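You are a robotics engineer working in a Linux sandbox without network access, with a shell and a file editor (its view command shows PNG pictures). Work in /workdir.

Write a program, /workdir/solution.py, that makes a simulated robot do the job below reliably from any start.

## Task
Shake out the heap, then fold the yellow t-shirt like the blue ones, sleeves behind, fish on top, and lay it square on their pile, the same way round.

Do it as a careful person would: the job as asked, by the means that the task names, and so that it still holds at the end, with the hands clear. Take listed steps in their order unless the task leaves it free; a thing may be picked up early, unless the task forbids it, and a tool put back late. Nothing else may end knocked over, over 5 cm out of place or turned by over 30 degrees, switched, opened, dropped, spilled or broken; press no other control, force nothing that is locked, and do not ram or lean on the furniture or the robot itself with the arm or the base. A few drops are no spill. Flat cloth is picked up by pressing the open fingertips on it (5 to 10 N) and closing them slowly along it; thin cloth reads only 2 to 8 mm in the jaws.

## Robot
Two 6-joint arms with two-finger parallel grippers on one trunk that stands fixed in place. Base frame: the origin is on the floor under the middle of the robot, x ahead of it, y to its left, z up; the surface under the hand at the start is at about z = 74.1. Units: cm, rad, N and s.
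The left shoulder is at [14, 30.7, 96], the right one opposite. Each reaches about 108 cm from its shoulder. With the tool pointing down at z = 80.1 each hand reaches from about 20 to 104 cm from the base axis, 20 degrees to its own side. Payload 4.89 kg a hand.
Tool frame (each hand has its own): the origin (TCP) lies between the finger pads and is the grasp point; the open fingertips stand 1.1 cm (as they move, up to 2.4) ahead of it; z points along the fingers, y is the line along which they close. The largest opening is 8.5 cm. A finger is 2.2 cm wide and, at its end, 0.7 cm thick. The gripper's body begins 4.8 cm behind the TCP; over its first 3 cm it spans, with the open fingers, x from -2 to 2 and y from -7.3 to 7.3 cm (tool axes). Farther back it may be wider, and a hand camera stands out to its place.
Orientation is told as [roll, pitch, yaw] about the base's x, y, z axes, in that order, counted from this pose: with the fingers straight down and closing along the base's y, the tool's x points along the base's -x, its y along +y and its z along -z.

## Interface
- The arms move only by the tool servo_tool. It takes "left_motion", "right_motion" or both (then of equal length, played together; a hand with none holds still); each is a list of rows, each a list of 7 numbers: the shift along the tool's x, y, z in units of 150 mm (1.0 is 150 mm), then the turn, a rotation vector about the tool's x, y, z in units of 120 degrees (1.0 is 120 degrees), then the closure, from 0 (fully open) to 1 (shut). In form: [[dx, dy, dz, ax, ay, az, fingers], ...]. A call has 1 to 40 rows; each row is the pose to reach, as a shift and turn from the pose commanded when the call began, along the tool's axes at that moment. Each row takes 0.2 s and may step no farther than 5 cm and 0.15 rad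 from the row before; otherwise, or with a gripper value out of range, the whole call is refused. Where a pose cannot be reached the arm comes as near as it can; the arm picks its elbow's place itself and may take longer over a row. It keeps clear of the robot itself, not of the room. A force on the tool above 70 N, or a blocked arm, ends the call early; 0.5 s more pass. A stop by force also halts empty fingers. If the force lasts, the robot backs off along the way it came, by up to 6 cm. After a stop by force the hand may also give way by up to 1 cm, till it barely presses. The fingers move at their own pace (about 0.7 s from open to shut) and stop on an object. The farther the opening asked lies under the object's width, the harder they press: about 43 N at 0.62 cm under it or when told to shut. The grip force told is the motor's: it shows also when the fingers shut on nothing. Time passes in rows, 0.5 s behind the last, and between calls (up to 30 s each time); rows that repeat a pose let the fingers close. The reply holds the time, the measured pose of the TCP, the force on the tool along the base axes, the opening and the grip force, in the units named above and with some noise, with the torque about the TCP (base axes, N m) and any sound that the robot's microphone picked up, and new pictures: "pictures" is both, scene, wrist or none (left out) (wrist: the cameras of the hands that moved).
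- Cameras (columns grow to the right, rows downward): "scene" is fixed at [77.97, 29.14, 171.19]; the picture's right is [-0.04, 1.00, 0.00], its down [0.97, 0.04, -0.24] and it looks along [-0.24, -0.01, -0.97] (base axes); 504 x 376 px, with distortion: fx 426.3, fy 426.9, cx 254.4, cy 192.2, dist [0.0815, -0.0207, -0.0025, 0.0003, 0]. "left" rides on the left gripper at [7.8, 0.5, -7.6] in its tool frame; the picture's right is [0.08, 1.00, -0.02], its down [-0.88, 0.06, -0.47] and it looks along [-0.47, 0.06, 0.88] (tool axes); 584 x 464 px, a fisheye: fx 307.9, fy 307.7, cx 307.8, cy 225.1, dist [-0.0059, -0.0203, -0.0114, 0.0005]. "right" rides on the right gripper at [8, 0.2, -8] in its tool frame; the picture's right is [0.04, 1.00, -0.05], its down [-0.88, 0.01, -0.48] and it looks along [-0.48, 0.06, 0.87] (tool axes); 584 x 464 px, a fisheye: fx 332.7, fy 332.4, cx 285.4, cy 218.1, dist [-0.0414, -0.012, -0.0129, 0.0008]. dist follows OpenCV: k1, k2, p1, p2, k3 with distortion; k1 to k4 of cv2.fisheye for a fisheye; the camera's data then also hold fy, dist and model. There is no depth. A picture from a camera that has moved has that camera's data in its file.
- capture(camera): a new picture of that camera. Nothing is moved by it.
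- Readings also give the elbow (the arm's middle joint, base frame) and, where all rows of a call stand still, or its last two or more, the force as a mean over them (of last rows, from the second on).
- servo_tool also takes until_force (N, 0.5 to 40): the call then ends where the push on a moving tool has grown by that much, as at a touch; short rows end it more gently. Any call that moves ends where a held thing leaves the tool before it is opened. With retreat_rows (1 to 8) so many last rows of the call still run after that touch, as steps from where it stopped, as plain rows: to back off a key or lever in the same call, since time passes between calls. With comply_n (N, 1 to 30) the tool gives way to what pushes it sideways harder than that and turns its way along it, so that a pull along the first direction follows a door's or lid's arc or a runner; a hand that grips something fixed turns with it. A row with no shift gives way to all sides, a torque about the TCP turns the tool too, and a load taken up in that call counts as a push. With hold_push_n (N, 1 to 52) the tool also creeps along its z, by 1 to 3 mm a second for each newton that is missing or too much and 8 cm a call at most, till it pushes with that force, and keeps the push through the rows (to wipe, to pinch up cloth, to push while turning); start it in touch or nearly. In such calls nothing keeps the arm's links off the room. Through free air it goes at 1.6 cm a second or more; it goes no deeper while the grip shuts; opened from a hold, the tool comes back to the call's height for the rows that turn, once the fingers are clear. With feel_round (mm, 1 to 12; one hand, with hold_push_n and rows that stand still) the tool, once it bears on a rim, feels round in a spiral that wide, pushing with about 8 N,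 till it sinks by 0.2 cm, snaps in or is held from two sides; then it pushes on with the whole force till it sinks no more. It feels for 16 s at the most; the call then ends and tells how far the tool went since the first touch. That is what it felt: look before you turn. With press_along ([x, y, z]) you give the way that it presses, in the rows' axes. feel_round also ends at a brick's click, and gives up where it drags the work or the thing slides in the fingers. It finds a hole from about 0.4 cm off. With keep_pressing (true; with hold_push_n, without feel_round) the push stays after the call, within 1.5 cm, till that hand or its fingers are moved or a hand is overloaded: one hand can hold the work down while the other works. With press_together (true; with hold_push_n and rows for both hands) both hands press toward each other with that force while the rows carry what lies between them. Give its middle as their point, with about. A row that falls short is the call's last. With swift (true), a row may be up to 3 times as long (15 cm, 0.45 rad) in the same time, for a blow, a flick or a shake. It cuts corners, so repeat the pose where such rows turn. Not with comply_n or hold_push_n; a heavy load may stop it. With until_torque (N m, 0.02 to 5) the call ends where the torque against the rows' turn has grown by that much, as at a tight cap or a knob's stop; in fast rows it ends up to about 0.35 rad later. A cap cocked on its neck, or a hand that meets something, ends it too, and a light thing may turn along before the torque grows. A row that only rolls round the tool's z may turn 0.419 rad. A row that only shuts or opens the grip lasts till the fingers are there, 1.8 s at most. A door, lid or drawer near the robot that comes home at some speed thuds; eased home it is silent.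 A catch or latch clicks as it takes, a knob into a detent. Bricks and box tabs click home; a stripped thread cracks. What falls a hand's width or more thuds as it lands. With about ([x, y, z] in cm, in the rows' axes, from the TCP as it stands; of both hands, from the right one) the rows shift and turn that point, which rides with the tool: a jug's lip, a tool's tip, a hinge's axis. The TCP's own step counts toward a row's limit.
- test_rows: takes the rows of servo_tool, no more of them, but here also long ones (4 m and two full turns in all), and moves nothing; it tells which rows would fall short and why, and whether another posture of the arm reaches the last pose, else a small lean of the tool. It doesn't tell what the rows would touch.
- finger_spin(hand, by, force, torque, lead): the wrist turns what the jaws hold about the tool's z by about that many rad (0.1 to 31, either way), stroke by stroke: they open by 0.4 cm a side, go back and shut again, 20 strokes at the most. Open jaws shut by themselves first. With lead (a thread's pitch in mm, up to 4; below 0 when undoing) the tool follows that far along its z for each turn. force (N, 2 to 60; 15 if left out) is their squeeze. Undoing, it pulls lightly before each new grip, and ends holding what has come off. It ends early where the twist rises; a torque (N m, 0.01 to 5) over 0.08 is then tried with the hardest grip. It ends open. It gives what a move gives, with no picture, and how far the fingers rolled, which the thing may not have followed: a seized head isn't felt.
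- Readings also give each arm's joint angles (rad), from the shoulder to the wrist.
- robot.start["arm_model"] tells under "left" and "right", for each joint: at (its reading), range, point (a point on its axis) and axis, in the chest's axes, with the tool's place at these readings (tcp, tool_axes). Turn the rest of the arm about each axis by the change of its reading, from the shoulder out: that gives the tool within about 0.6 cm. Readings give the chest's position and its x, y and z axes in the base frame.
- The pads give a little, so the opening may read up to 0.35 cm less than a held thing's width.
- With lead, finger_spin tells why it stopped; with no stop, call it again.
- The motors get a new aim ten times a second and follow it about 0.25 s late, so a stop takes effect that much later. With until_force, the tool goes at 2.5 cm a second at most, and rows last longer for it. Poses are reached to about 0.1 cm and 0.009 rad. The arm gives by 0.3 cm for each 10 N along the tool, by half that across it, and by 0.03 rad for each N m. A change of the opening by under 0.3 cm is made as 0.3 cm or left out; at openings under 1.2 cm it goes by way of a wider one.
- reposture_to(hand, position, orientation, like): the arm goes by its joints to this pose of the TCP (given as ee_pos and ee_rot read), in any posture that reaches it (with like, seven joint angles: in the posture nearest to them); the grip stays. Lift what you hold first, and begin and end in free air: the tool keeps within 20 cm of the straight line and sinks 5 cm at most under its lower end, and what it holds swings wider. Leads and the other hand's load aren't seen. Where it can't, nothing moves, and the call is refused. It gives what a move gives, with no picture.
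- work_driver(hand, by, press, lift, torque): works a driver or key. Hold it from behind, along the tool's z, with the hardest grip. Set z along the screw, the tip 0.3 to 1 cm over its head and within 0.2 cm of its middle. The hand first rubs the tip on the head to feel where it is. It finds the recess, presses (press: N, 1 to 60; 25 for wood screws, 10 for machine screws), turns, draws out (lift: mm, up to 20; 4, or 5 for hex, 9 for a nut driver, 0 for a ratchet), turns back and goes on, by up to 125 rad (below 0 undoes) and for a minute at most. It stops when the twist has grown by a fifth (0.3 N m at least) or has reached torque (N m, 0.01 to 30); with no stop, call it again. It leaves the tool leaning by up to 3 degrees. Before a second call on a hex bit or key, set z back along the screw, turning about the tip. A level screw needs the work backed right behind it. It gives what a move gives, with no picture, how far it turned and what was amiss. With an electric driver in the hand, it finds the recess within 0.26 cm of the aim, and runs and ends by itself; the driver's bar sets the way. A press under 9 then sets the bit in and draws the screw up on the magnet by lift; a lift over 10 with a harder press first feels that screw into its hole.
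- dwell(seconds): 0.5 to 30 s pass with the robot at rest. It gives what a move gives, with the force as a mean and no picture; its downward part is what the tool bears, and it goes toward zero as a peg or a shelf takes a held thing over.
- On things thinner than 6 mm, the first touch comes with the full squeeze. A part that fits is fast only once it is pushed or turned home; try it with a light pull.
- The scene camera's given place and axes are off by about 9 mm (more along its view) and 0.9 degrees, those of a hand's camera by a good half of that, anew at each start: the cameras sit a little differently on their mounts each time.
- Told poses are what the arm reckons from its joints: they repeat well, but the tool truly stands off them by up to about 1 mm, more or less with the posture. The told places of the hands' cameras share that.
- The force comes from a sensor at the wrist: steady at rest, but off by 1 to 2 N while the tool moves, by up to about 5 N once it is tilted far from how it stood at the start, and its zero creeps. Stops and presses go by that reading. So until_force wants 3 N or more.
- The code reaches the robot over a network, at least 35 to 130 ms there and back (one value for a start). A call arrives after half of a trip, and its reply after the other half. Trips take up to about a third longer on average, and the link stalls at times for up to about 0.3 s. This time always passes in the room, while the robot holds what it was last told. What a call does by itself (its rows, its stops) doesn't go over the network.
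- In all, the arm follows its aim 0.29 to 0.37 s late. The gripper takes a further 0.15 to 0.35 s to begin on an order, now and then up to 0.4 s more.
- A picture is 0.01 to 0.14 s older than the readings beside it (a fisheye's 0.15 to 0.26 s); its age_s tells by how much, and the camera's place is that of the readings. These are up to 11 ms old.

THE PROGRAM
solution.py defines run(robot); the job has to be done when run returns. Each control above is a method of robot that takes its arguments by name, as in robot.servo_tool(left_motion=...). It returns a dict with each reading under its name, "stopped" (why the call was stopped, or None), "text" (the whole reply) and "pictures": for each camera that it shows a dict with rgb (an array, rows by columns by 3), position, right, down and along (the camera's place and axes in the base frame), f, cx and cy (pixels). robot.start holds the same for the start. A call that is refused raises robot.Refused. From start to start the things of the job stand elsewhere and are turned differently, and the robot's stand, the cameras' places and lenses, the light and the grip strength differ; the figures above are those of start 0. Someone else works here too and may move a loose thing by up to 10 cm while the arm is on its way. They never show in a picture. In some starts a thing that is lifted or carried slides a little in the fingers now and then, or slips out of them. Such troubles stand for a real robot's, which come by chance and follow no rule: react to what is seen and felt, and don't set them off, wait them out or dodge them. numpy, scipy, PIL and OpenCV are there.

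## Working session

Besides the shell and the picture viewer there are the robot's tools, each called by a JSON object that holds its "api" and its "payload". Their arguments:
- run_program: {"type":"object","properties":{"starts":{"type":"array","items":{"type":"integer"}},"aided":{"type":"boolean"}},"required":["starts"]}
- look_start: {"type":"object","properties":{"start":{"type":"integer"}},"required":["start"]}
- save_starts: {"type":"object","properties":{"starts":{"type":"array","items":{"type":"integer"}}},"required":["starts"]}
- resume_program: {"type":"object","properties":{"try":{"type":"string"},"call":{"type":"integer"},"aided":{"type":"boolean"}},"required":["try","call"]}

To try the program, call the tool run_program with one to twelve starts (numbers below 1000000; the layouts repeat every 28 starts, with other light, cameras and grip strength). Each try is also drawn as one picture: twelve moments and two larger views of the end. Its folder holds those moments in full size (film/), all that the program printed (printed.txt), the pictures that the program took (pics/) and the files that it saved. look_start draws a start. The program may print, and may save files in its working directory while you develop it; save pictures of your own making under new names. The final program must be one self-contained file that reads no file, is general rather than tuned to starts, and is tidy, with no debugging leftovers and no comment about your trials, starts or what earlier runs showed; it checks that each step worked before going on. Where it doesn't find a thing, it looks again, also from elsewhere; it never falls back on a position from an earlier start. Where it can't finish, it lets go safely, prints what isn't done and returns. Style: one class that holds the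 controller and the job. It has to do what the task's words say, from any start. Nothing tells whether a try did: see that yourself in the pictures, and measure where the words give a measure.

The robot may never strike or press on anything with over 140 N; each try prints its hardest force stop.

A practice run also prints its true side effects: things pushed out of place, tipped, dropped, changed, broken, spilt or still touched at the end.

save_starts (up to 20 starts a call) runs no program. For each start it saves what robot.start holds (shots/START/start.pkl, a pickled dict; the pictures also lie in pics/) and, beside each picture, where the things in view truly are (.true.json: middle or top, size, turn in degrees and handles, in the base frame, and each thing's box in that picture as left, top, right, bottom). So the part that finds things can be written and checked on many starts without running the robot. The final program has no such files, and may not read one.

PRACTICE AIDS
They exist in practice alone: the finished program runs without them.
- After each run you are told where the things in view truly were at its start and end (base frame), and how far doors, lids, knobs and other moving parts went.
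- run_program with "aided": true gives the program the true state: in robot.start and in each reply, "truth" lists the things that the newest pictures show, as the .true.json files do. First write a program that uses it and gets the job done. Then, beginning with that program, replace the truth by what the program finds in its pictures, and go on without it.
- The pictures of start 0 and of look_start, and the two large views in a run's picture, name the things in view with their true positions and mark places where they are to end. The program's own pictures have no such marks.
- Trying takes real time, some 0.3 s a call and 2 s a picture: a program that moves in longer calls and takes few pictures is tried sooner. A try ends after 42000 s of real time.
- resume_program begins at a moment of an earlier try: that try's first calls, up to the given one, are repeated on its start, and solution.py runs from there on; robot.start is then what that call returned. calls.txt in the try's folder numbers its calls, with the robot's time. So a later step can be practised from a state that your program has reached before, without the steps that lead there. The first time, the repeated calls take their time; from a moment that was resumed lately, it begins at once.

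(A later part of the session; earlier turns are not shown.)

View /workdir/v/a.png

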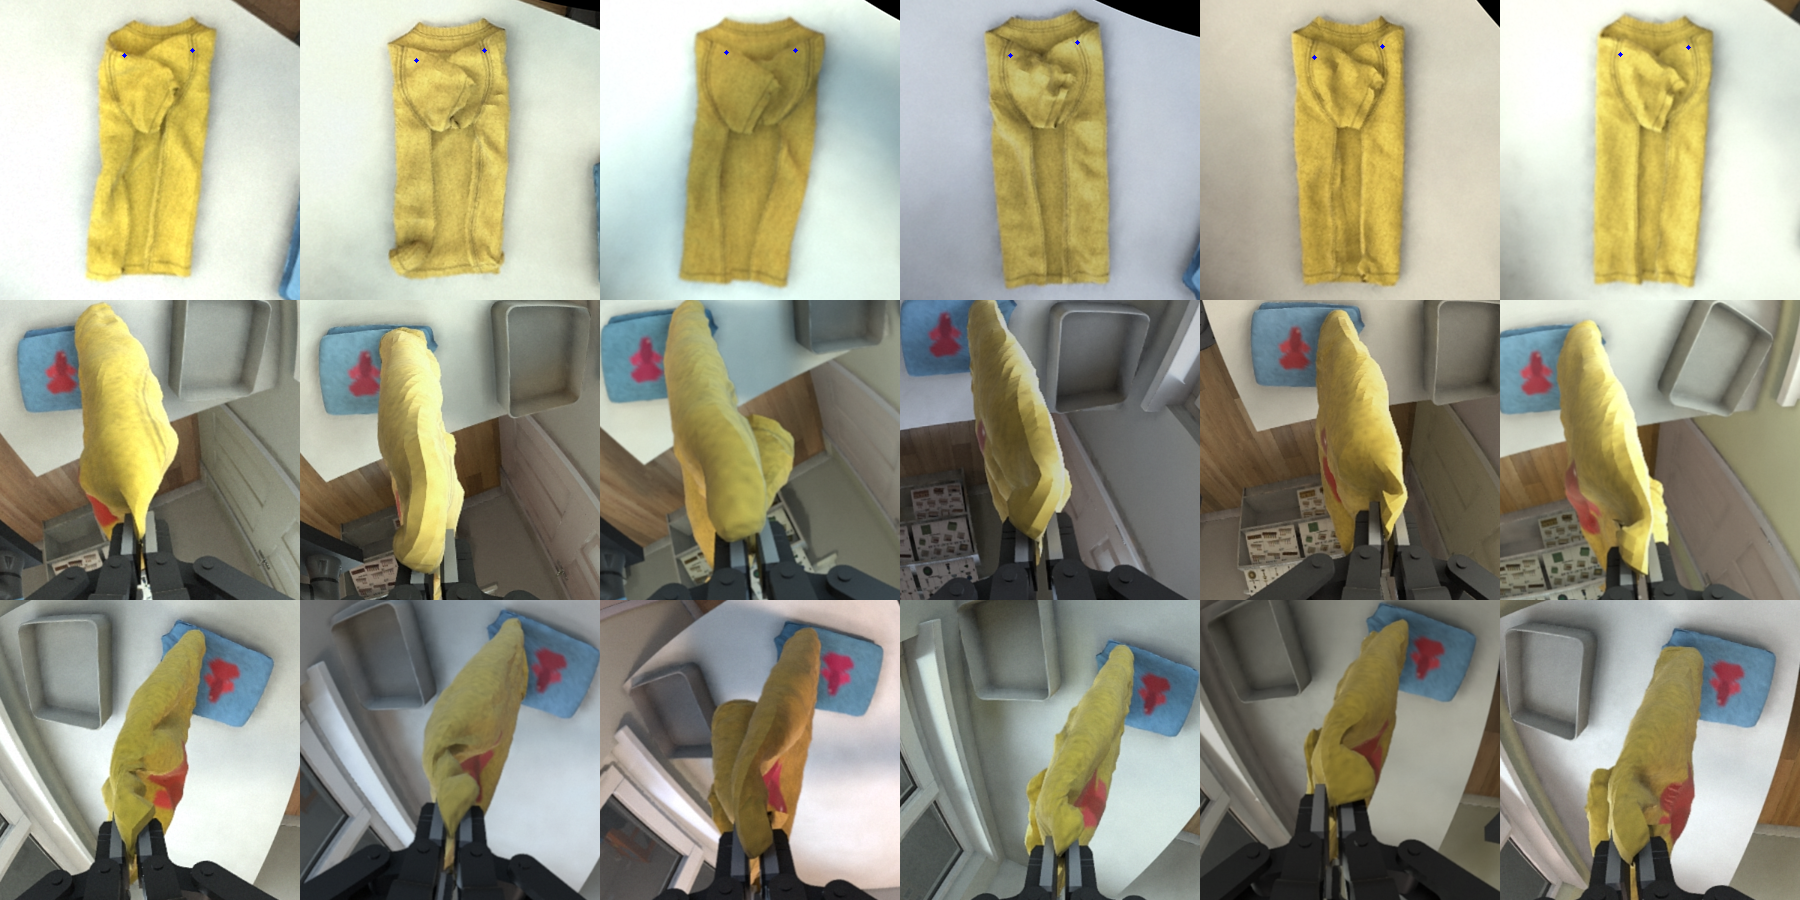

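```bash
cd /workdir; ls; wc -l src/*; cat src/a_core.py src/b_survey.py src/c_pinch.py
```

```text
__pycache__
dev
pics
runs
shots
solution.py
src
start0
v
  305 src/a_core.py
  166 src/b_survey.py
  184 src/c_pinch.py
  194 src/d_air.py
  120 src/e_flat.py
  214 src/f_fold.py
    4 src/z_run.py
 1187 total
"""Shakes out the yellow t-shirt, folds it like the blue ones and lays it on their pile.

Lengths are in cm and angles in rad, in the base frame. A hand's pose is the vector
[x, y, z, yaw, lean_x, lean_y, closure]: the fingers point down, turned by yaw, and are then tipped
toward the lean vector by its length.
"""
import cv2
import numpy as np
from scipy import ndimage, optimize
from scipy.spatial import cKDTree
from scipy.spatial.transform import Rotation

LEFT, RIGHT = HANDS = ("left", "right")
SIDE = {LEFT: 1, RIGHT: -1}
UP = np.array([0.0, 0.0, 1.0])
FINGERS_DOWN = np.diag([-1.0, 1.0, -1.0])
FULL_GAP = 8.5
WRIST_TURN = 2.95  # how far a hand can turn either way from the plane of its arm
LOOKING_SWERVES = {LEFT: (-1.7, -1.25, -0.8), RIGHT: (0.5, 0.0, -0.5)}  # sides from which to see a hanging shirt
CELL = 0.2  # side of a cell of the maps of the table
YELLOW = np.array([0.16, 0.6, -0.25])  # the tints of yellow cloth, until those of the shirt have been seen
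LOFT = 0.75  # how far a folded shirt's highest part stands over its print
SPLAY = 0.5  # how far two hands that work side by side lean away from each other
HOLDS = {LEFT: 6.0, RIGHT: 4.4}  # how far under its top the folded strip is held; the side folded last begins lower
PATIENCE = 2400.0  # for so many seconds a shirt that isn't neat is folded anew

# One half of a t-shirt's outline, from the nape to the hem: across from its middle, and up from its hem.
# It is that of a shirt that folds to FOLDED_LENGTH, and is scaled to what is seen.
NAPE, COLLAR, SHOULDER, SLEEVE_TIP, CUFF, ARMPIT, HEM_CORNER, HEM = HALF_SHIRT = np.array(
    [[0.0, 41.3], [5.4, 42.5], [13.8, 39.0], [23.8, 32.0], [19.1, 24.8], [15.5, 25.4], [15.7, 0.0], [0.0, 0.0]])
FOLDED_LENGTH = 22.2
OPEN_AREA = 1400.0


def unit(vector):
    return np.asarray(vector, float) / (np.linalg.norm(vector) + 1e-12)


def heading(angle):
    return np.array([np.cos(angle), np.sin(angle)])


def bearing(vector):
    return float(np.arctan2(vector[1], vector[0]))


def left_of(vector):
    return np.array([-vector[1], vector[0]])


def wrapped(angle, period=2 * np.pi):
    return (angle + period / 2) % period - period / 2


def distance(a, b):
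    return float(np.linalg.norm(np.subtract(a, b)))


def resampled(line, step):
    run = np.concatenate([[0], np.cumsum(np.linalg.norm(np.diff(line, axis=0), axis=1))])
    return np.stack([np.interp(np.arange(0, run[-1], step), run, column) for column in np.transpose(line)], 1)


def both_sides(half):
    return np.vstack([half[:0:-1] * [-1, 1], half])


def placed(frame, points):
    """Where points of the shirt lie, given its frame [x and y of the hem's middle, bearing of the collar, scale]."""
    up = heading(frame[2])
    return frame[:2] + frame[3] * np.asarray(points) @ [-left_of(up), up]


def unplaced(frame, spots):
    up = heading(frame[2])
    return (spots - frame[:2]) @ np.transpose([-left_of(up), up]) / frame[3]


class ShirtFolder:
    def __init__(self, robot):
        self.robot = robot
        self.reading = robot.start
        self.closure = {hand: 0.0 for hand in HANDS}
        chest = np.array(robot.start["chest position"], float)
        self.base = {hand: chest + robot.start["arm_model"][hand]["point"][0] for hand in HANDS}
        self.table = chest[2] - 22.0  # a working height to look at, until the top has been touched
        self.white = {}
        self.yellow = dict.fromkeys(HANDS, YELLOW)
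        self.mount_error = np.zeros(6)
        self.origin = self.ahead = self.side = None
        self.pile = None
        self.obstacles = np.zeros((0, 2))

    def patience_spent(self):
        return (self.reading["time"] - self.robot.start["time"]) / PATIENCE

    # ---------------------------------------------------------------- moving

    @staticmethod
    def axes(pose):
        tipped = Rotation.from_rotvec(pose[..., [5, 4, 3]] * [1, -1, 0]) * Rotation.from_rotvec(UP * pose[..., 3:4])
        return tipped.as_matrix() @ FINGERS_DOWN

    @staticmethod
    def fingertips(gap):
        """How far the fingertips stand ahead of the TCP at this opening."""
        link = 5.715
        return 2.4 - link * (1 - np.sqrt(1 - (gap / (2 * link) - 0.103) ** 2))

    def pose(self, hand):
        axes = Rotation.from_euler("xyz", self.reading[hand + "_ee_rot"]).as_matrix() @ FINGERS_DOWN
        lean = unit(axes[:2, 2]) * np.arccos(np.clip(-axes[2, 2], -1, 1))
        upright = Rotation.from_rotvec([-lean[1], lean[0], 0.0]).as_matrix() @ axes
        place = np.array(self.reading[hand + "_ee_pos"])
        pan = self.posture(hand, place, lean[None])[0][0]
        return np.array([*place, pan + wrapped(bearing(-upright[:, 0]) - pan), *lean, self.closure[hand]])

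    def over(self, spot, height, yaw=0.0, lean=(0.0, 0.0), closure=0.0):
        """The pose at this height over a spot of the table."""
        return np.array([spot[0], spot[1], self.table + height, yaw, lean[0], lean[1], closure])

    def tips_over(self, spot, height, yaw, lean=(0.0, 0.0), gap=0.0):
        """The pose that has the middle of the fingertips at this height over a spot of the table."""
        pose = self.over(spot, height, yaw, lean, 1 - gap / FULL_GAP)
        pose[:3] -= self.fingertips(gap) * self.axes(pose)[:, 2]
        return pose

    @staticmethod
    def moved(pose, by=(0.0, 0.0), rise=0.0, closure=None):
        pose = pose + [by[0], by[1], rise, 0, 0, 0, 0]
        if closure is not None:
            pose[6] = closure
        return pose

    def gap(self, hand):
        return self.reading[hand + "_finger_gap"]

    def holds(self, hand):
        return self.closure[hand] == 1 and self.gap(hand) > 0.05

    def outward(self, hand, spot):
        return unit(np.asarray(spot)[:2] - self.base[hand][:2])

    def posture(self, hand, place, leans):
        """With the TCP at this place, for each lean: the arm's bearing, and how much farther it could stretch."""
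        tilt = np.linalg.norm(leans, axis=1, keepdims=True) + 1e-9
        fingers = np.hstack([leans * np.sin(tilt) / tilt, -np.cos(tilt)])
        wrist = place - 24.2 * fingers - self.base[hand]
        offset = 13.4 if hand == LEFT else -13.4
        radius = np.maximum(np.hypot(wrist[:, 0], wrist[:, 1]), 14.0)
        pan = np.arctan2(wrist[:, 1], wrist[:, 0]) + np.arcsin(offset / radius)
        normal = np.stack([-np.sin(pan), np.cos(pan), 0 * pan], 1)
        link = np.cross(fingers, normal)
        link *= 10.0 / np.linalg.norm(link, axis=1, keepdims=True)
        return pan, 80.8 - np.linalg.norm(wrist - link + offset * normal, axis=1)

    def within_reach(self, hand, pose, most=1.0):
        """The pose leaned outward and turned back just enough to be reached, and the reach that is then to spare."""
        leans = pose[4:6] + np.arange(0, most + 0.004, 0.008)[:, None] * (1.3 * self.outward(hand, pose) - pose[4:6])
        pans, spare = self.posture(hand, pose[:3], leans)
        best = int(np.argmax(np.minimum(spare, 0)))
        yaw = np.clip(pose[3], pans[best] - WRIST_TURN, pans[best] + WRIST_TURN)
        return np.array([*pose[:3], yaw, *leans[best], pose[6]]), spare[best]

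    def path(self, ways, pace, turn):
        """Rows of poses through the waypoints, in step for all hands that move."""
        rows = {hand: [] for hand in ways}
        last = {hand: self.pose(hand) for hand in ways}
        shares = np.linspace(0, 1, 25)
        count = len(next(iter(ways.values())))
        for leg, step in enumerate(np.broadcast_to(pace, count)):
            lines, cost = {}, np.full(len(shares) - 1, 1e-6)
            for hand in ways:
                goal = ways[hand][leg]
                lines[hand] = np.array([self.within_reach(hand, last[hand] + share * (goal - last[hand]))[0]
                                        for share in shares])
                change = np.diff(lines[hand], axis=0)
                turns = Rotation.from_matrix(self.axes(lines[hand]))
                turning = (turns[:-1].inv() * turns[1:]).magnitude()
                cost = np.max([cost, np.linalg.norm(change[:, :3], axis=1) / step, turning / turn], axis=0)
                last[hand] = goal
            total = np.concatenate([[0], np.cumsum(cost)])
            marks = np.linspace(0, total[-1], int(np.ceil(total[-1])) + 1)[1:]
            for hand, line in lines.items():
                rows[hand] += list(np.stack([np.interp(marks, total, column) for column in line.T], 1))
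        return rows

    def move(self, ways, pace=4.6, swift=False, **options):
        """Takes the hands through their waypoints; tells whether they got to the end."""
        ways = {hand: np.atleast_2d(way) for hand, way in ways.items()}
        rows = self.path(ways, pace, 0.4 if swift else 0.135)
        for first in range(0, len(next(iter(rows.values()))), 40):
            motions = {}
            for hand, poses in rows.items():
                start = self.pose(hand)
                into_tool = self.axes(start).T
                motions[hand + "_motion"] = [
                    [*(into_tool @ (pose[:3] - start[:3]) / 15).tolist(),
                     *(Rotation.from_matrix(into_tool @ self.axes(pose)).as_rotvec(degrees=True) / 120).tolist(),
                     float(np.clip(round(pose[6], 4), 0, 1))]
                    for pose in poses[first:first + 40]]
                self.closure[hand] = motions[hand + "_motion"][-1][6]
            self.reading = self.robot.servo_tool(**motions, **options, **({"swift": True} if swift else {}))
            if self.reading["stopped"] or any(distance(self.pose(hand)[:3], poses[first:first + 40][-1][:3]) > 1.5
                                              for hand, poses in rows.items()):
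                return False
        return True

    def set_jaws(self, hand, closure):
        self.closure[hand] = closure
        self.reading = self.robot.servo_tool(**{hand + "_motion": [[0.0] * 6 + [closure]]})

    # ---------------------------------------------------------------- seeing

    def picture(self, hand):
        """A picture of a hand's camera, with the tool's axes at that moment."""
        reply = self.robot.capture(camera=hand)
        return dict(reply["pictures"][hand], hand=hand, tool=self.axes(self.pose(hand)))

    def project(self, picture, points, mount_error=None):
        """Column and row at which a hand's fisheye shows the points, and whether it shows them."""
        if mount_error is None:
            mount_error = self.mount_error * (picture["hand"] == LEFT)
        twist = Rotation.from_rotvec(picture["tool"] @ mount_error[3:]).as_matrix()
        camera = twist @ np.stack([picture["right"], picture["down"], picture["along"]], 1)
        local = (points - picture["position"] - picture["tool"] @ mount_error[:3]) @ camera
        radius = np.hypot(local[..., 0], local[..., 1]) + 1e-9
        angle = np.arctan2(radius, local[..., 2])
        scale = angle * np.polyval([*picture["dist"][::-1], 1.0], angle * angle) / radius
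        column = picture["cx"] + picture["f"] * scale * local[..., 0]
        row = picture["cy"] + picture["fy"] * scale * local[..., 1]
        rows, columns = picture["rgb"].shape[:2]
        return column, row, (angle < 1.0) & (column >= 0) & (column <= columns - 1) & (row >= 0) & (row <= rows - 1)

    def tints(self, picture):
        """Per pixel: red over green, green over blue and brightness, as logarithms against the table's colour.

        A fourth value is above zero for the yellow shirt's colour, which pales where the light falls on it.
        """
        colours = cv2.GaussianBlur(picture["rgb"].astype(np.float32), (0, 0), 0.7) / self.white[picture["hand"]]
        red, green, blue = np.moveaxis(np.log(colours + 0.03), 2, 0)
        warmth, depth, brightness = self.yellow[picture["hand"]]
        likeness = np.min([(green - blue) / depth - np.interp(green - brightness, [-0.7, 0.0, 0.4], [0.62, 0.55, 0.25]),
                           (green - blue) * (warmth / depth + 0.3) - (red - green), red - green + 0.1], axis=0)
        return np.dstack([red - green, green - blue, green, np.sign(likeness)]).astype(np.float32)

    @staticmethod
    def is_yellow(tints):
        return tints[..., 3] > 0

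    @staticmethod
    def is_red(tints):
        return (tints[..., 0] > 0.4) & (tints[..., 0] - tints[..., 1] > 0.3)

    @staticmethod
    def is_blue(tints):
        return tints[..., 0] + tints[..., 1] < -0.24

    @staticmethod
    def largest(mask):
        labels, count = ndimage.label(mask)
        return labels == 1 + np.argmax(np.bincount(labels.ravel())[1:]) if count else mask

    @staticmethod
    def outline_of(mask, spots):
        """The clockwise edge of a patch of cells."""
        contours, _ = cv2.findContours(mask.astype(np.uint8), cv2.RETR_EXTERNAL, cv2.CHAIN_APPROX_NONE)
        cells = max(contours, key=len)[:, 0]
        outline = resampled(ndimage.gaussian_filter1d(spots[cells[:, 1], cells[:, 0]], 1.5, axis=0, mode="wrap"), 0.4)
        return outline[::-1] if cv2.contourArea(outline.astype(np.float32), True) > 0 else outline

    def top_view(self, picture, middle, half, height, cell=CELL):
        """The picture's tints on a level plane: the cells' places, their tints, and which cells are in view."""
        steps = np.arange(-half, half, cell)
        spots = np.stack(np.meshgrid(middle[0] + steps, middle[1] + steps, indexing="ij"), -1)
        column, row, seen = self.project(picture, np.dstack([spots, np.full(spots.shape[:2], self.table + height)]))
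        tints = cv2.remap(self.tints(picture), column.astype(np.float32), row.astype(np.float32), cv2.INTER_LINEAR)
        return spots, tints * seen[..., None], seen

    def spot(self, depth, offset):
        """The spot that lies so deep behind the table's near edge and so far left of the right arm's foot."""
        return self.origin + depth * self.ahead + offset * self.side

    def depth(self, spots):
        return (spots - self.origin) @ self.ahead

    def offset(self, spots):
        return (spots - self.origin) @ self.side

    def viewpoint(self, hand, spot, height, yaw=0.0):
        """A pose from which the hand's camera sees the spot from above, clear of the fingers."""
        pose = self.over(spot + 3 * heading(yaw), height, yaw, -0.2 * heading(yaw))
        while self.within_reach(hand, pose, most=0.1)[1] < 0:
            pose = self.moved(pose, -self.outward(hand, pose), -0.3)
        return pose

    def rest_pose(self):
        """Where the right hand waits, out of the left one's way."""
        return self.over(self.base[RIGHT][:2] + [42.0, -8.0], 32.0, 0.4)

    def look_from(self, hand, pose, **others):
        ways = {name: [goal] * 3 for name, goal in {hand: pose, **others}.items()}
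        self.move(ways)
        return self.picture(hand)
< truncated lines 323-428 >
...17.0), (1.6, 17.0), (1.6, 30.0)):
                picture = self.look_from(LEFT, self.viewpoint(LEFT, self.pile["fish"], height, yaw))
                spots, tints, _ = self.top_view(picture, self.pile["fish"], 18.0, face, 0.1)
                fish = ndimage.binary_dilation(self.largest(self.is_red(tints)), iterations=8)
                rim = ndimage.binary_dilation(fish, iterations=8) & ~fish
                if fish.sum() > 1500 and self.is_blue(tints)[rim].mean() > 0.85:
                    redness = np.clip(tints[..., 0], 0, 0.5) * fish
                    self.pile["fish"] = np.tensordot(redness, spots, 2) / redness.sum()
                    place = np.array([*self.pile["fish"], self.table + face])
                    sightings.append((picture, np.array(self.project(picture, place)[:2])))
            if len(sightings) < 3:
                continue

            def misfit(guess):
                errors = [np.array(self.project(picture, np.append(guess[:2], place[2]), guess[2:])[:2]) - pixel
                          for picture, pixel in sightings]
                return np.concatenate([*errors, 0.4 * guess[2:] / [0.4, 0.4, 0.8, 0.006, 0.006, 0.006]])

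            fit = optimize.least_squares(misfit, [*place[:2], *np.zeros(6)], x_scale=[1] * 5 + [0.02] * 3)
            self.note("calib", len(sightings), fit.x.round(3).tolist(), np.abs(fit.fun).max())
            if np.abs(fit.fun).max() < 3.0:
                self.mount_error = fit.x[2:]
                return

    def locate_pile(self):
        for height, yaw in ((36.0, 0.0), (44.0, -0.6), (44.0, 0.6)):
            picture = self.look_from(LEFT, self.viewpoint(LEFT, self.pile["fish"], height, yaw), right=self.rest_pose())
            pile = self.pile_in(picture, self.pile["fish"], 32.0, self.pile["height"])
            if pile:
                self.pile = pile
                self.note("pile", {k: np.round(v, 2).tolist() for k, v in self.pile.items() if k != "outline"})
                return
        raise RuntimeError("the pile of blue t-shirts was not found")

    def find_obstacles(self):
        """Notes the edges of what else stands at the back of the table."""
        middle = self.spot(48.0, self.pile_border() + 12.0)
        picture = self.look_from(LEFT, self.viewpoint(LEFT, middle, 44.0, bearing(self.ahead)))
        spots, tints, seen = self.top_view(picture, middle, 30.0, 0.0, 0.5)
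        shirts = ndimage.binary_dilation(self.is_yellow(tints) | self.is_blue(tints) | ~seen, iterations=9)
        edges = ndimage.gaussian_gradient_magnitude(tints[..., 2], 1.0) > 0.055
        self.obstacles = spots[edges & ~shirts & (np.abs(self.depth(spots) - 50.0) < 15.0)]

    def on_pile(self, spots):
        """Spots as seen from the pile's middle: to its left, and toward its collar."""
        return (spots - self.pile["centre"]) @ np.transpose([left_of(self.pile["along"]), self.pile["along"]])

    def off_pile(self, spots):
        """How far the spots lie outside the pile."""
        beyond = np.abs(self.on_pile(spots)) - [self.pile["width"] / 2, self.pile["length"] / 2]
        return np.linalg.norm(np.maximum(beyond, 0), axis=-1)

    def ground(self, spot, margin=0.0):
        """The height of what lies under a spot: the pile's or none."""
        return self.pile["height"] * (self.off_pile(np.asarray(spot)[:2]) <= margin)

    def pile_border(self):
        """The offset at which the free part of the table begins."""
        pile = self.pile
        return self.offset(pile["centre"]) + 0.5 * (
            pile["length"] * abs(pile["along"] @ self.side) + pile["width"] * abs(pile["along"] @ self.ahead))


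    # ---------------------------------------------------------------- the shirt's outline

    def cloth_in(self, picture, middle, height=0.6):
        """The yellow shirt as the picture shows it on the table, or None."""
        spots, tints, seen = self.top_view(picture, middle, 48.0, height)
        on_table = self.depth(spots) > -0.5
        vivid = tints[..., :2] @ [-1, 1] > 0.75 * self.yellow[picture["hand"]][:2] @ [-1, 1]
        yellow = ndimage.binary_opening(self.is_yellow(tints) & (on_table | vivid & (self.depth(spots) > -8)))
        red = ndimage.binary_opening(self.is_red(tints) & on_table)
        between = (ndimage.binary_dilation(yellow, iterations=4) & ndimage.binary_dilation(red, iterations=4)
                   & (tints[..., 0] + tints[..., 1] > 0.35))
        labels, _ = ndimage.label(yellow | red | between)
        sizes = np.bincount(labels[yellow & vivid & (tints[..., 2] > -1.2)], minlength=1)
        if sizes.max() * CELL ** 2 < 60:
            return None
        mask = ndimage.binary_fill_holes(labels == np.argmax(sizes))
        blue = self.is_blue(tints) & (tints[..., 2] > -1.3) & on_table
        blue = self.largest(ndimage.binary_opening(blue, iterations=3))
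        return dict(spots=spots[mask], outline=self.outline_of(mask, spots), area=mask.sum() * CELL ** 2,
                    centre=spots[mask].mean(0), fish=spots[red & mask],
                    blue=spots[blue & (self.off_pile(spots) < 12.0)], picture=picture)

    def find_cloth(self, near, height=0.6):
        """Looks for the yellow shirt from above, first at this spot, until it is in the middle of the view."""
        border = self.pile_border()
        elsewhere = [self.spot(25.0, border + 25.0), self.spot(25.0, border - 5.0), self.spot(35.0, border + 55.0)]
        for _ in range(7):
            picture = self.look_from(LEFT, self.viewpoint(LEFT, near, 44.0, bearing(self.ahead)),
                                     right=self.rest_pose())
            cloth = self.cloth_in(picture, near, height)
            if cloth and distance(cloth["centre"], near) < 9:
                return cloth
            if not cloth and not elsewhere:
                break
            near = cloth["centre"] if cloth else elsewhere.pop(0)
        raise RuntimeError("the yellow t-shirt was not found on the table")

    @staticmethod
    def shows_fish(cloth):
        return len(cloth["fish"]) * CELL ** 2 > 0.6

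    @staticmethod
    def fitted(frame, points, outline):
        """The frame near this one that brings the points of the shirt onto the outline."""
        dense = resampled(outline, 0.1)
        normals = np.gradient(ndimage.gaussian_filter1d(dense, 5, axis=0), axis=0)[:, ::-1] * [10, -10]
        tree, scale = cKDTree(dense), frame[3]
        for spread in np.repeat([2.0, 1.0, 0.5], 4):
            spots = placed(frame, points)
            misses, nearest = tree.query(spots)
            normal, arm = normals[nearest], spots - frame[:2]
            slopes = np.column_stack([normal, (normal * left_of(arm.T).T).sum(1), (normal * arm).sum(1)])
            weight = 1 / (1 + (misses / spread) ** 2)
            errors = ((dense[nearest] - spots) * normal).sum(1)
            frame = frame + np.linalg.lstsq(np.vstack([slopes * weight[:, None], np.diag([0.1, 0.1, 1.0, 60.0])]),
                                            [*(errors * weight), 0, 0, 0, 60.0 * (scale - frame[3])], rcond=None)[0]
        return frame

    @staticmethod
    def misfit(frame, line, outline):
        """How far a stretch of the shirt's edge lies from the outline, on average."""
        return np.minimum(cKDTree(outline).query(placed(frame, resampled(line, 0.4)))[0], 3.0).mean()

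    def match(self, cloth, line):
        """The frame in which this stretch of the shirt's edge best follows the outline, and its misfit."""
        outline, scale = cloth["outline"], self.pile["length"] / FOLDED_LENGTH
        points = resampled(line, 0.4 / scale)
        windows = outline[(np.arange(len(outline))[:, None] + np.arange(len(points))) % len(outline)] @ [1, 1j]
        model = scale * (points - points.mean(0)) @ [1, 1j]
        middles = windows.mean(1)
        turns = np.exp(1j * np.angle((windows - middles[:, None]) @ model.conj()))
        hems = middles - turns * scale * (points.mean(0) @ [1, 1j])
        rough = np.abs(windows - middles[:, None] - turns[:, None] * model).mean(1)
        starts = np.flatnonzero(rough == ndimage.minimum_filter1d(rough, 9, mode="wrap"))
        frames = [self.fitted(np.array([hems[start].real, hems[start].imag, np.angle(1j * turns[start]), scale]),
                              points, outline) for start in starts[np.argsort(rough[starts])[:6]]]
        return min(((frame, self.misfit(frame, line, outline)) for frame in frames), key=lambda fit: fit[1])

    def find_top(self, cloth):
        """The frame of the shirt's top, from its shoulders and one sleeve, and its misfit."""
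        line = np.array([*both_sides(HALF_SHIRT[:3]), SLEEVE_TIP, CUFF, ARMPIT, (ARMPIT + HEM_CORNER) / 2])
        return min((self.match(cloth, stretch) for stretch in (line, line[::-1] * [-1, 1])), key=lambda fit: fit[1])

    def find_body(self, cloth):
        """The frame of the shirt lying open, from all of its edge but the sleeves, and its misfit."""
        body, top = both_sides(HALF_SHIRT[:4:-1])[::-1], both_sides(HALF_SHIRT[:3])
        frame = self.match(cloth, body)[0]
        frame = self.fitted(frame, np.vstack([resampled(body, 0.4), resampled(top, 0.4)]), cloth["outline"])
        return frame, max(self.misfit(frame, line, cloth["outline"]) for line in (body, top))

    @staticmethod
    def edge(cloth, frame, point, way):
        """How far the cloth extends this way from a point of the shirt; 0 if it is not there."""
        away = unplaced(frame, cloth["outline"]) - point
        reaches = away[np.abs(away @ left_of(way)) < 0.8] @ way
        return reaches.max() if len(reaches) else 0.0

    # ---------------------------------------------------------------- taking hold and letting go

    def is_clear(self, pose):
        """Whether the camera and the knuckles stay off the table and the pile."""
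        corners = np.array([[10, 2.3, -6.6], [10, -2.3, -6.6], [0, 6.5, -4], [0, -6.5, -4], [-11.5, 0, -14]])
        return all(corner[2] > self.table + self.ground(corner, 1.5) + 0.6
                   for corner in pose[:3] + corners @ self.axes(pose).T)

    def is_possible(self, hand, pose):
        nearest, spare = self.within_reach(hand, pose, most=0.0)
        return spare > 0.3 and nearest[3] == pose[3] and self.is_clear(pose)

    def grip_pose(self, grip, gap, rise=0.0, rub=0.0):
        """A pose of a pinch: one fingertip pins the cloth at the root, the other is this far from it."""
        scoop = 0.21 / grip["gap"]
        height = grip["ground"] + 0.05 + 1.1 * np.sin(np.linalg.norm(grip["lean"])) + scoop * (gap / 2 + 0.7) + rise
        return self.tips_over(grip["root"] - gap / 2 * grip["sweep"] + rub * left_of(grip["sweep"]), height,
                              grip["yaw"], grip["lean"] + scoop * grip["sweep"], gap)

    def plan_grip(self, hand, root, inward, gap, swerves, yaw_near=0.0, splay=None):
        """A pinch that sweeps an edge of the cloth against the root, inward or within the swerves of that.

        It is as straight and upright as the arm's reach allows, but leans toward splay. None if there is none.
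        """
        choices = [(swerve, lean) for swerve in np.arange(swerves[0], swerves[1] + 0.01, 0.1)
                   for lean in np.arange(0.0 if splay is None else SPLAY, 0.76, 0.05)]
        for swerve, lean in sorted(choices, key=lambda choice: abs(choice[0]) + 3 * choice[1] ** 2):
            sweep = heading(bearing(inward) + swerve)
            if self.ground(root - gap * sweep, 1.4) > self.ground(root, 1.4):
                continue
            wanted = yaw_near + wrapped(bearing(sweep) - np.pi / 2 - yaw_near, np.pi)
            toward = left_of(sweep) * np.sign(left_of(sweep) @ (self.outward(hand, root) if splay is None else splay))
            for yaw in (wanted, wanted - np.pi * np.sign(wanted)):
                grip = dict(root=root, sweep=sweep, gap=gap, yaw=yaw, lean=lean * toward, ground=self.ground(root, 1.4))
                if all(self.is_possible(hand, self.grip_pose(grip, opening)) for opening in (gap, 0.0)):
                    return grip
        return None

    def pinch(self, grips):
        """Sets the open fingertips down, closes them along the cloth and lifts a little; tells whether they hold."""
        if not all(grips.values()):
            return False
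        above, ways = {}, {}
        for hand, grip in grips.items():
            gap = grip["gap"]
            apart = 6.0 * SIDE[hand] * self.side * (len(grips) - 1)
            above[hand] = [self.moved(self.grip_pose(grip, gap, 20.0), apart), self.grip_pose(grip, gap, 8.0)]
            ways[hand] = [self.grip_pose(grip, gap, rise) for rise in (3.0, 0.8, 0.0)]
            ways[hand] += [self.grip_pose(grip, gap * share, rub=0.06 * (-1) ** count)
                           for count, share in enumerate((0.8, 0.6, 0.4, 0.2, 0.0, 0.0, 0.0))]
            ways[hand] += [self.grip_pose(grip, 0.0, rise) for rise in (0.15, 1.5)]
        return self.move(above) and self.carry(ways)

    def carry(self, ways, **options):
        """Moves hands that hold the cloth; tells whether they arrived with it."""
        return self.move(ways, **options) and all(self.holds(hand) for hand in ways)

    def let_go(self, directions, gap=3.0, stroke=2.5):
        """Opens the hands and draws them off in these directions, which strokes down the edges they held."""
        ways = {}
        for hand, direction in directions.items():
            pose = self.moved(self.pose(hand), closure=1 - gap / FULL_GAP)
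            dip = abs(self.axes(pose)[2, 1]) * gap / 2
            ways[hand] = [self.moved(pose, by * direction, dip + rise) for by, rise in (
                (0.15, 0.0), (0.3, 0.0), (0.5, 0.0), (0.9, 0.0), (0.5 + stroke / 2, 0.1), (stroke, 0.6),
                (stroke + 1, 3.5), (stroke + 1, 12.0))]
        self.move(ways)

    def put_down(self):
        """After a mishap: opens the hands, lowering the shirt onto the table first if it hangs from one."""
        high = [hand for hand in HANDS if self.holds(hand) and self.pose(hand)[2] > self.table + 14.0][:1]
        for hand in HANDS:
            if hand not in high and (self.closure[hand] == 1 or self.pose(hand)[2] < self.table + 12.0):
                self.set_jaws(hand, 0.4)
                pose = self.pose(hand)
                self.move({hand: self.moved(pose, -4.0 * pose[4:6], max(0.0, self.table + 22.0 - pose[2]))})
        spot = self.hanging_spot() + 10.0 * self.side
        for hand in high:
            aside = {RIGHT: self.rest_pose(), LEFT: self.over(self.base[LEFT][:2] + [45.0, 30.0], 35.0)}
            self.move({other: aside[other] for other in HANDS if other != hand})
            yaw = bearing(self.outward(hand, spot))
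            self.move({hand: [self.over(spot - 5.0 * self.side, 50.0, yaw, closure=1.0),
                              self.over(spot, 13.0, yaw, closure=1.0)]})
            self.set_jaws(hand, 0.0)
            self.move({hand: self.moved(self.pose(hand), -3.0 * heading(yaw), 15.0)})
        return spot
```

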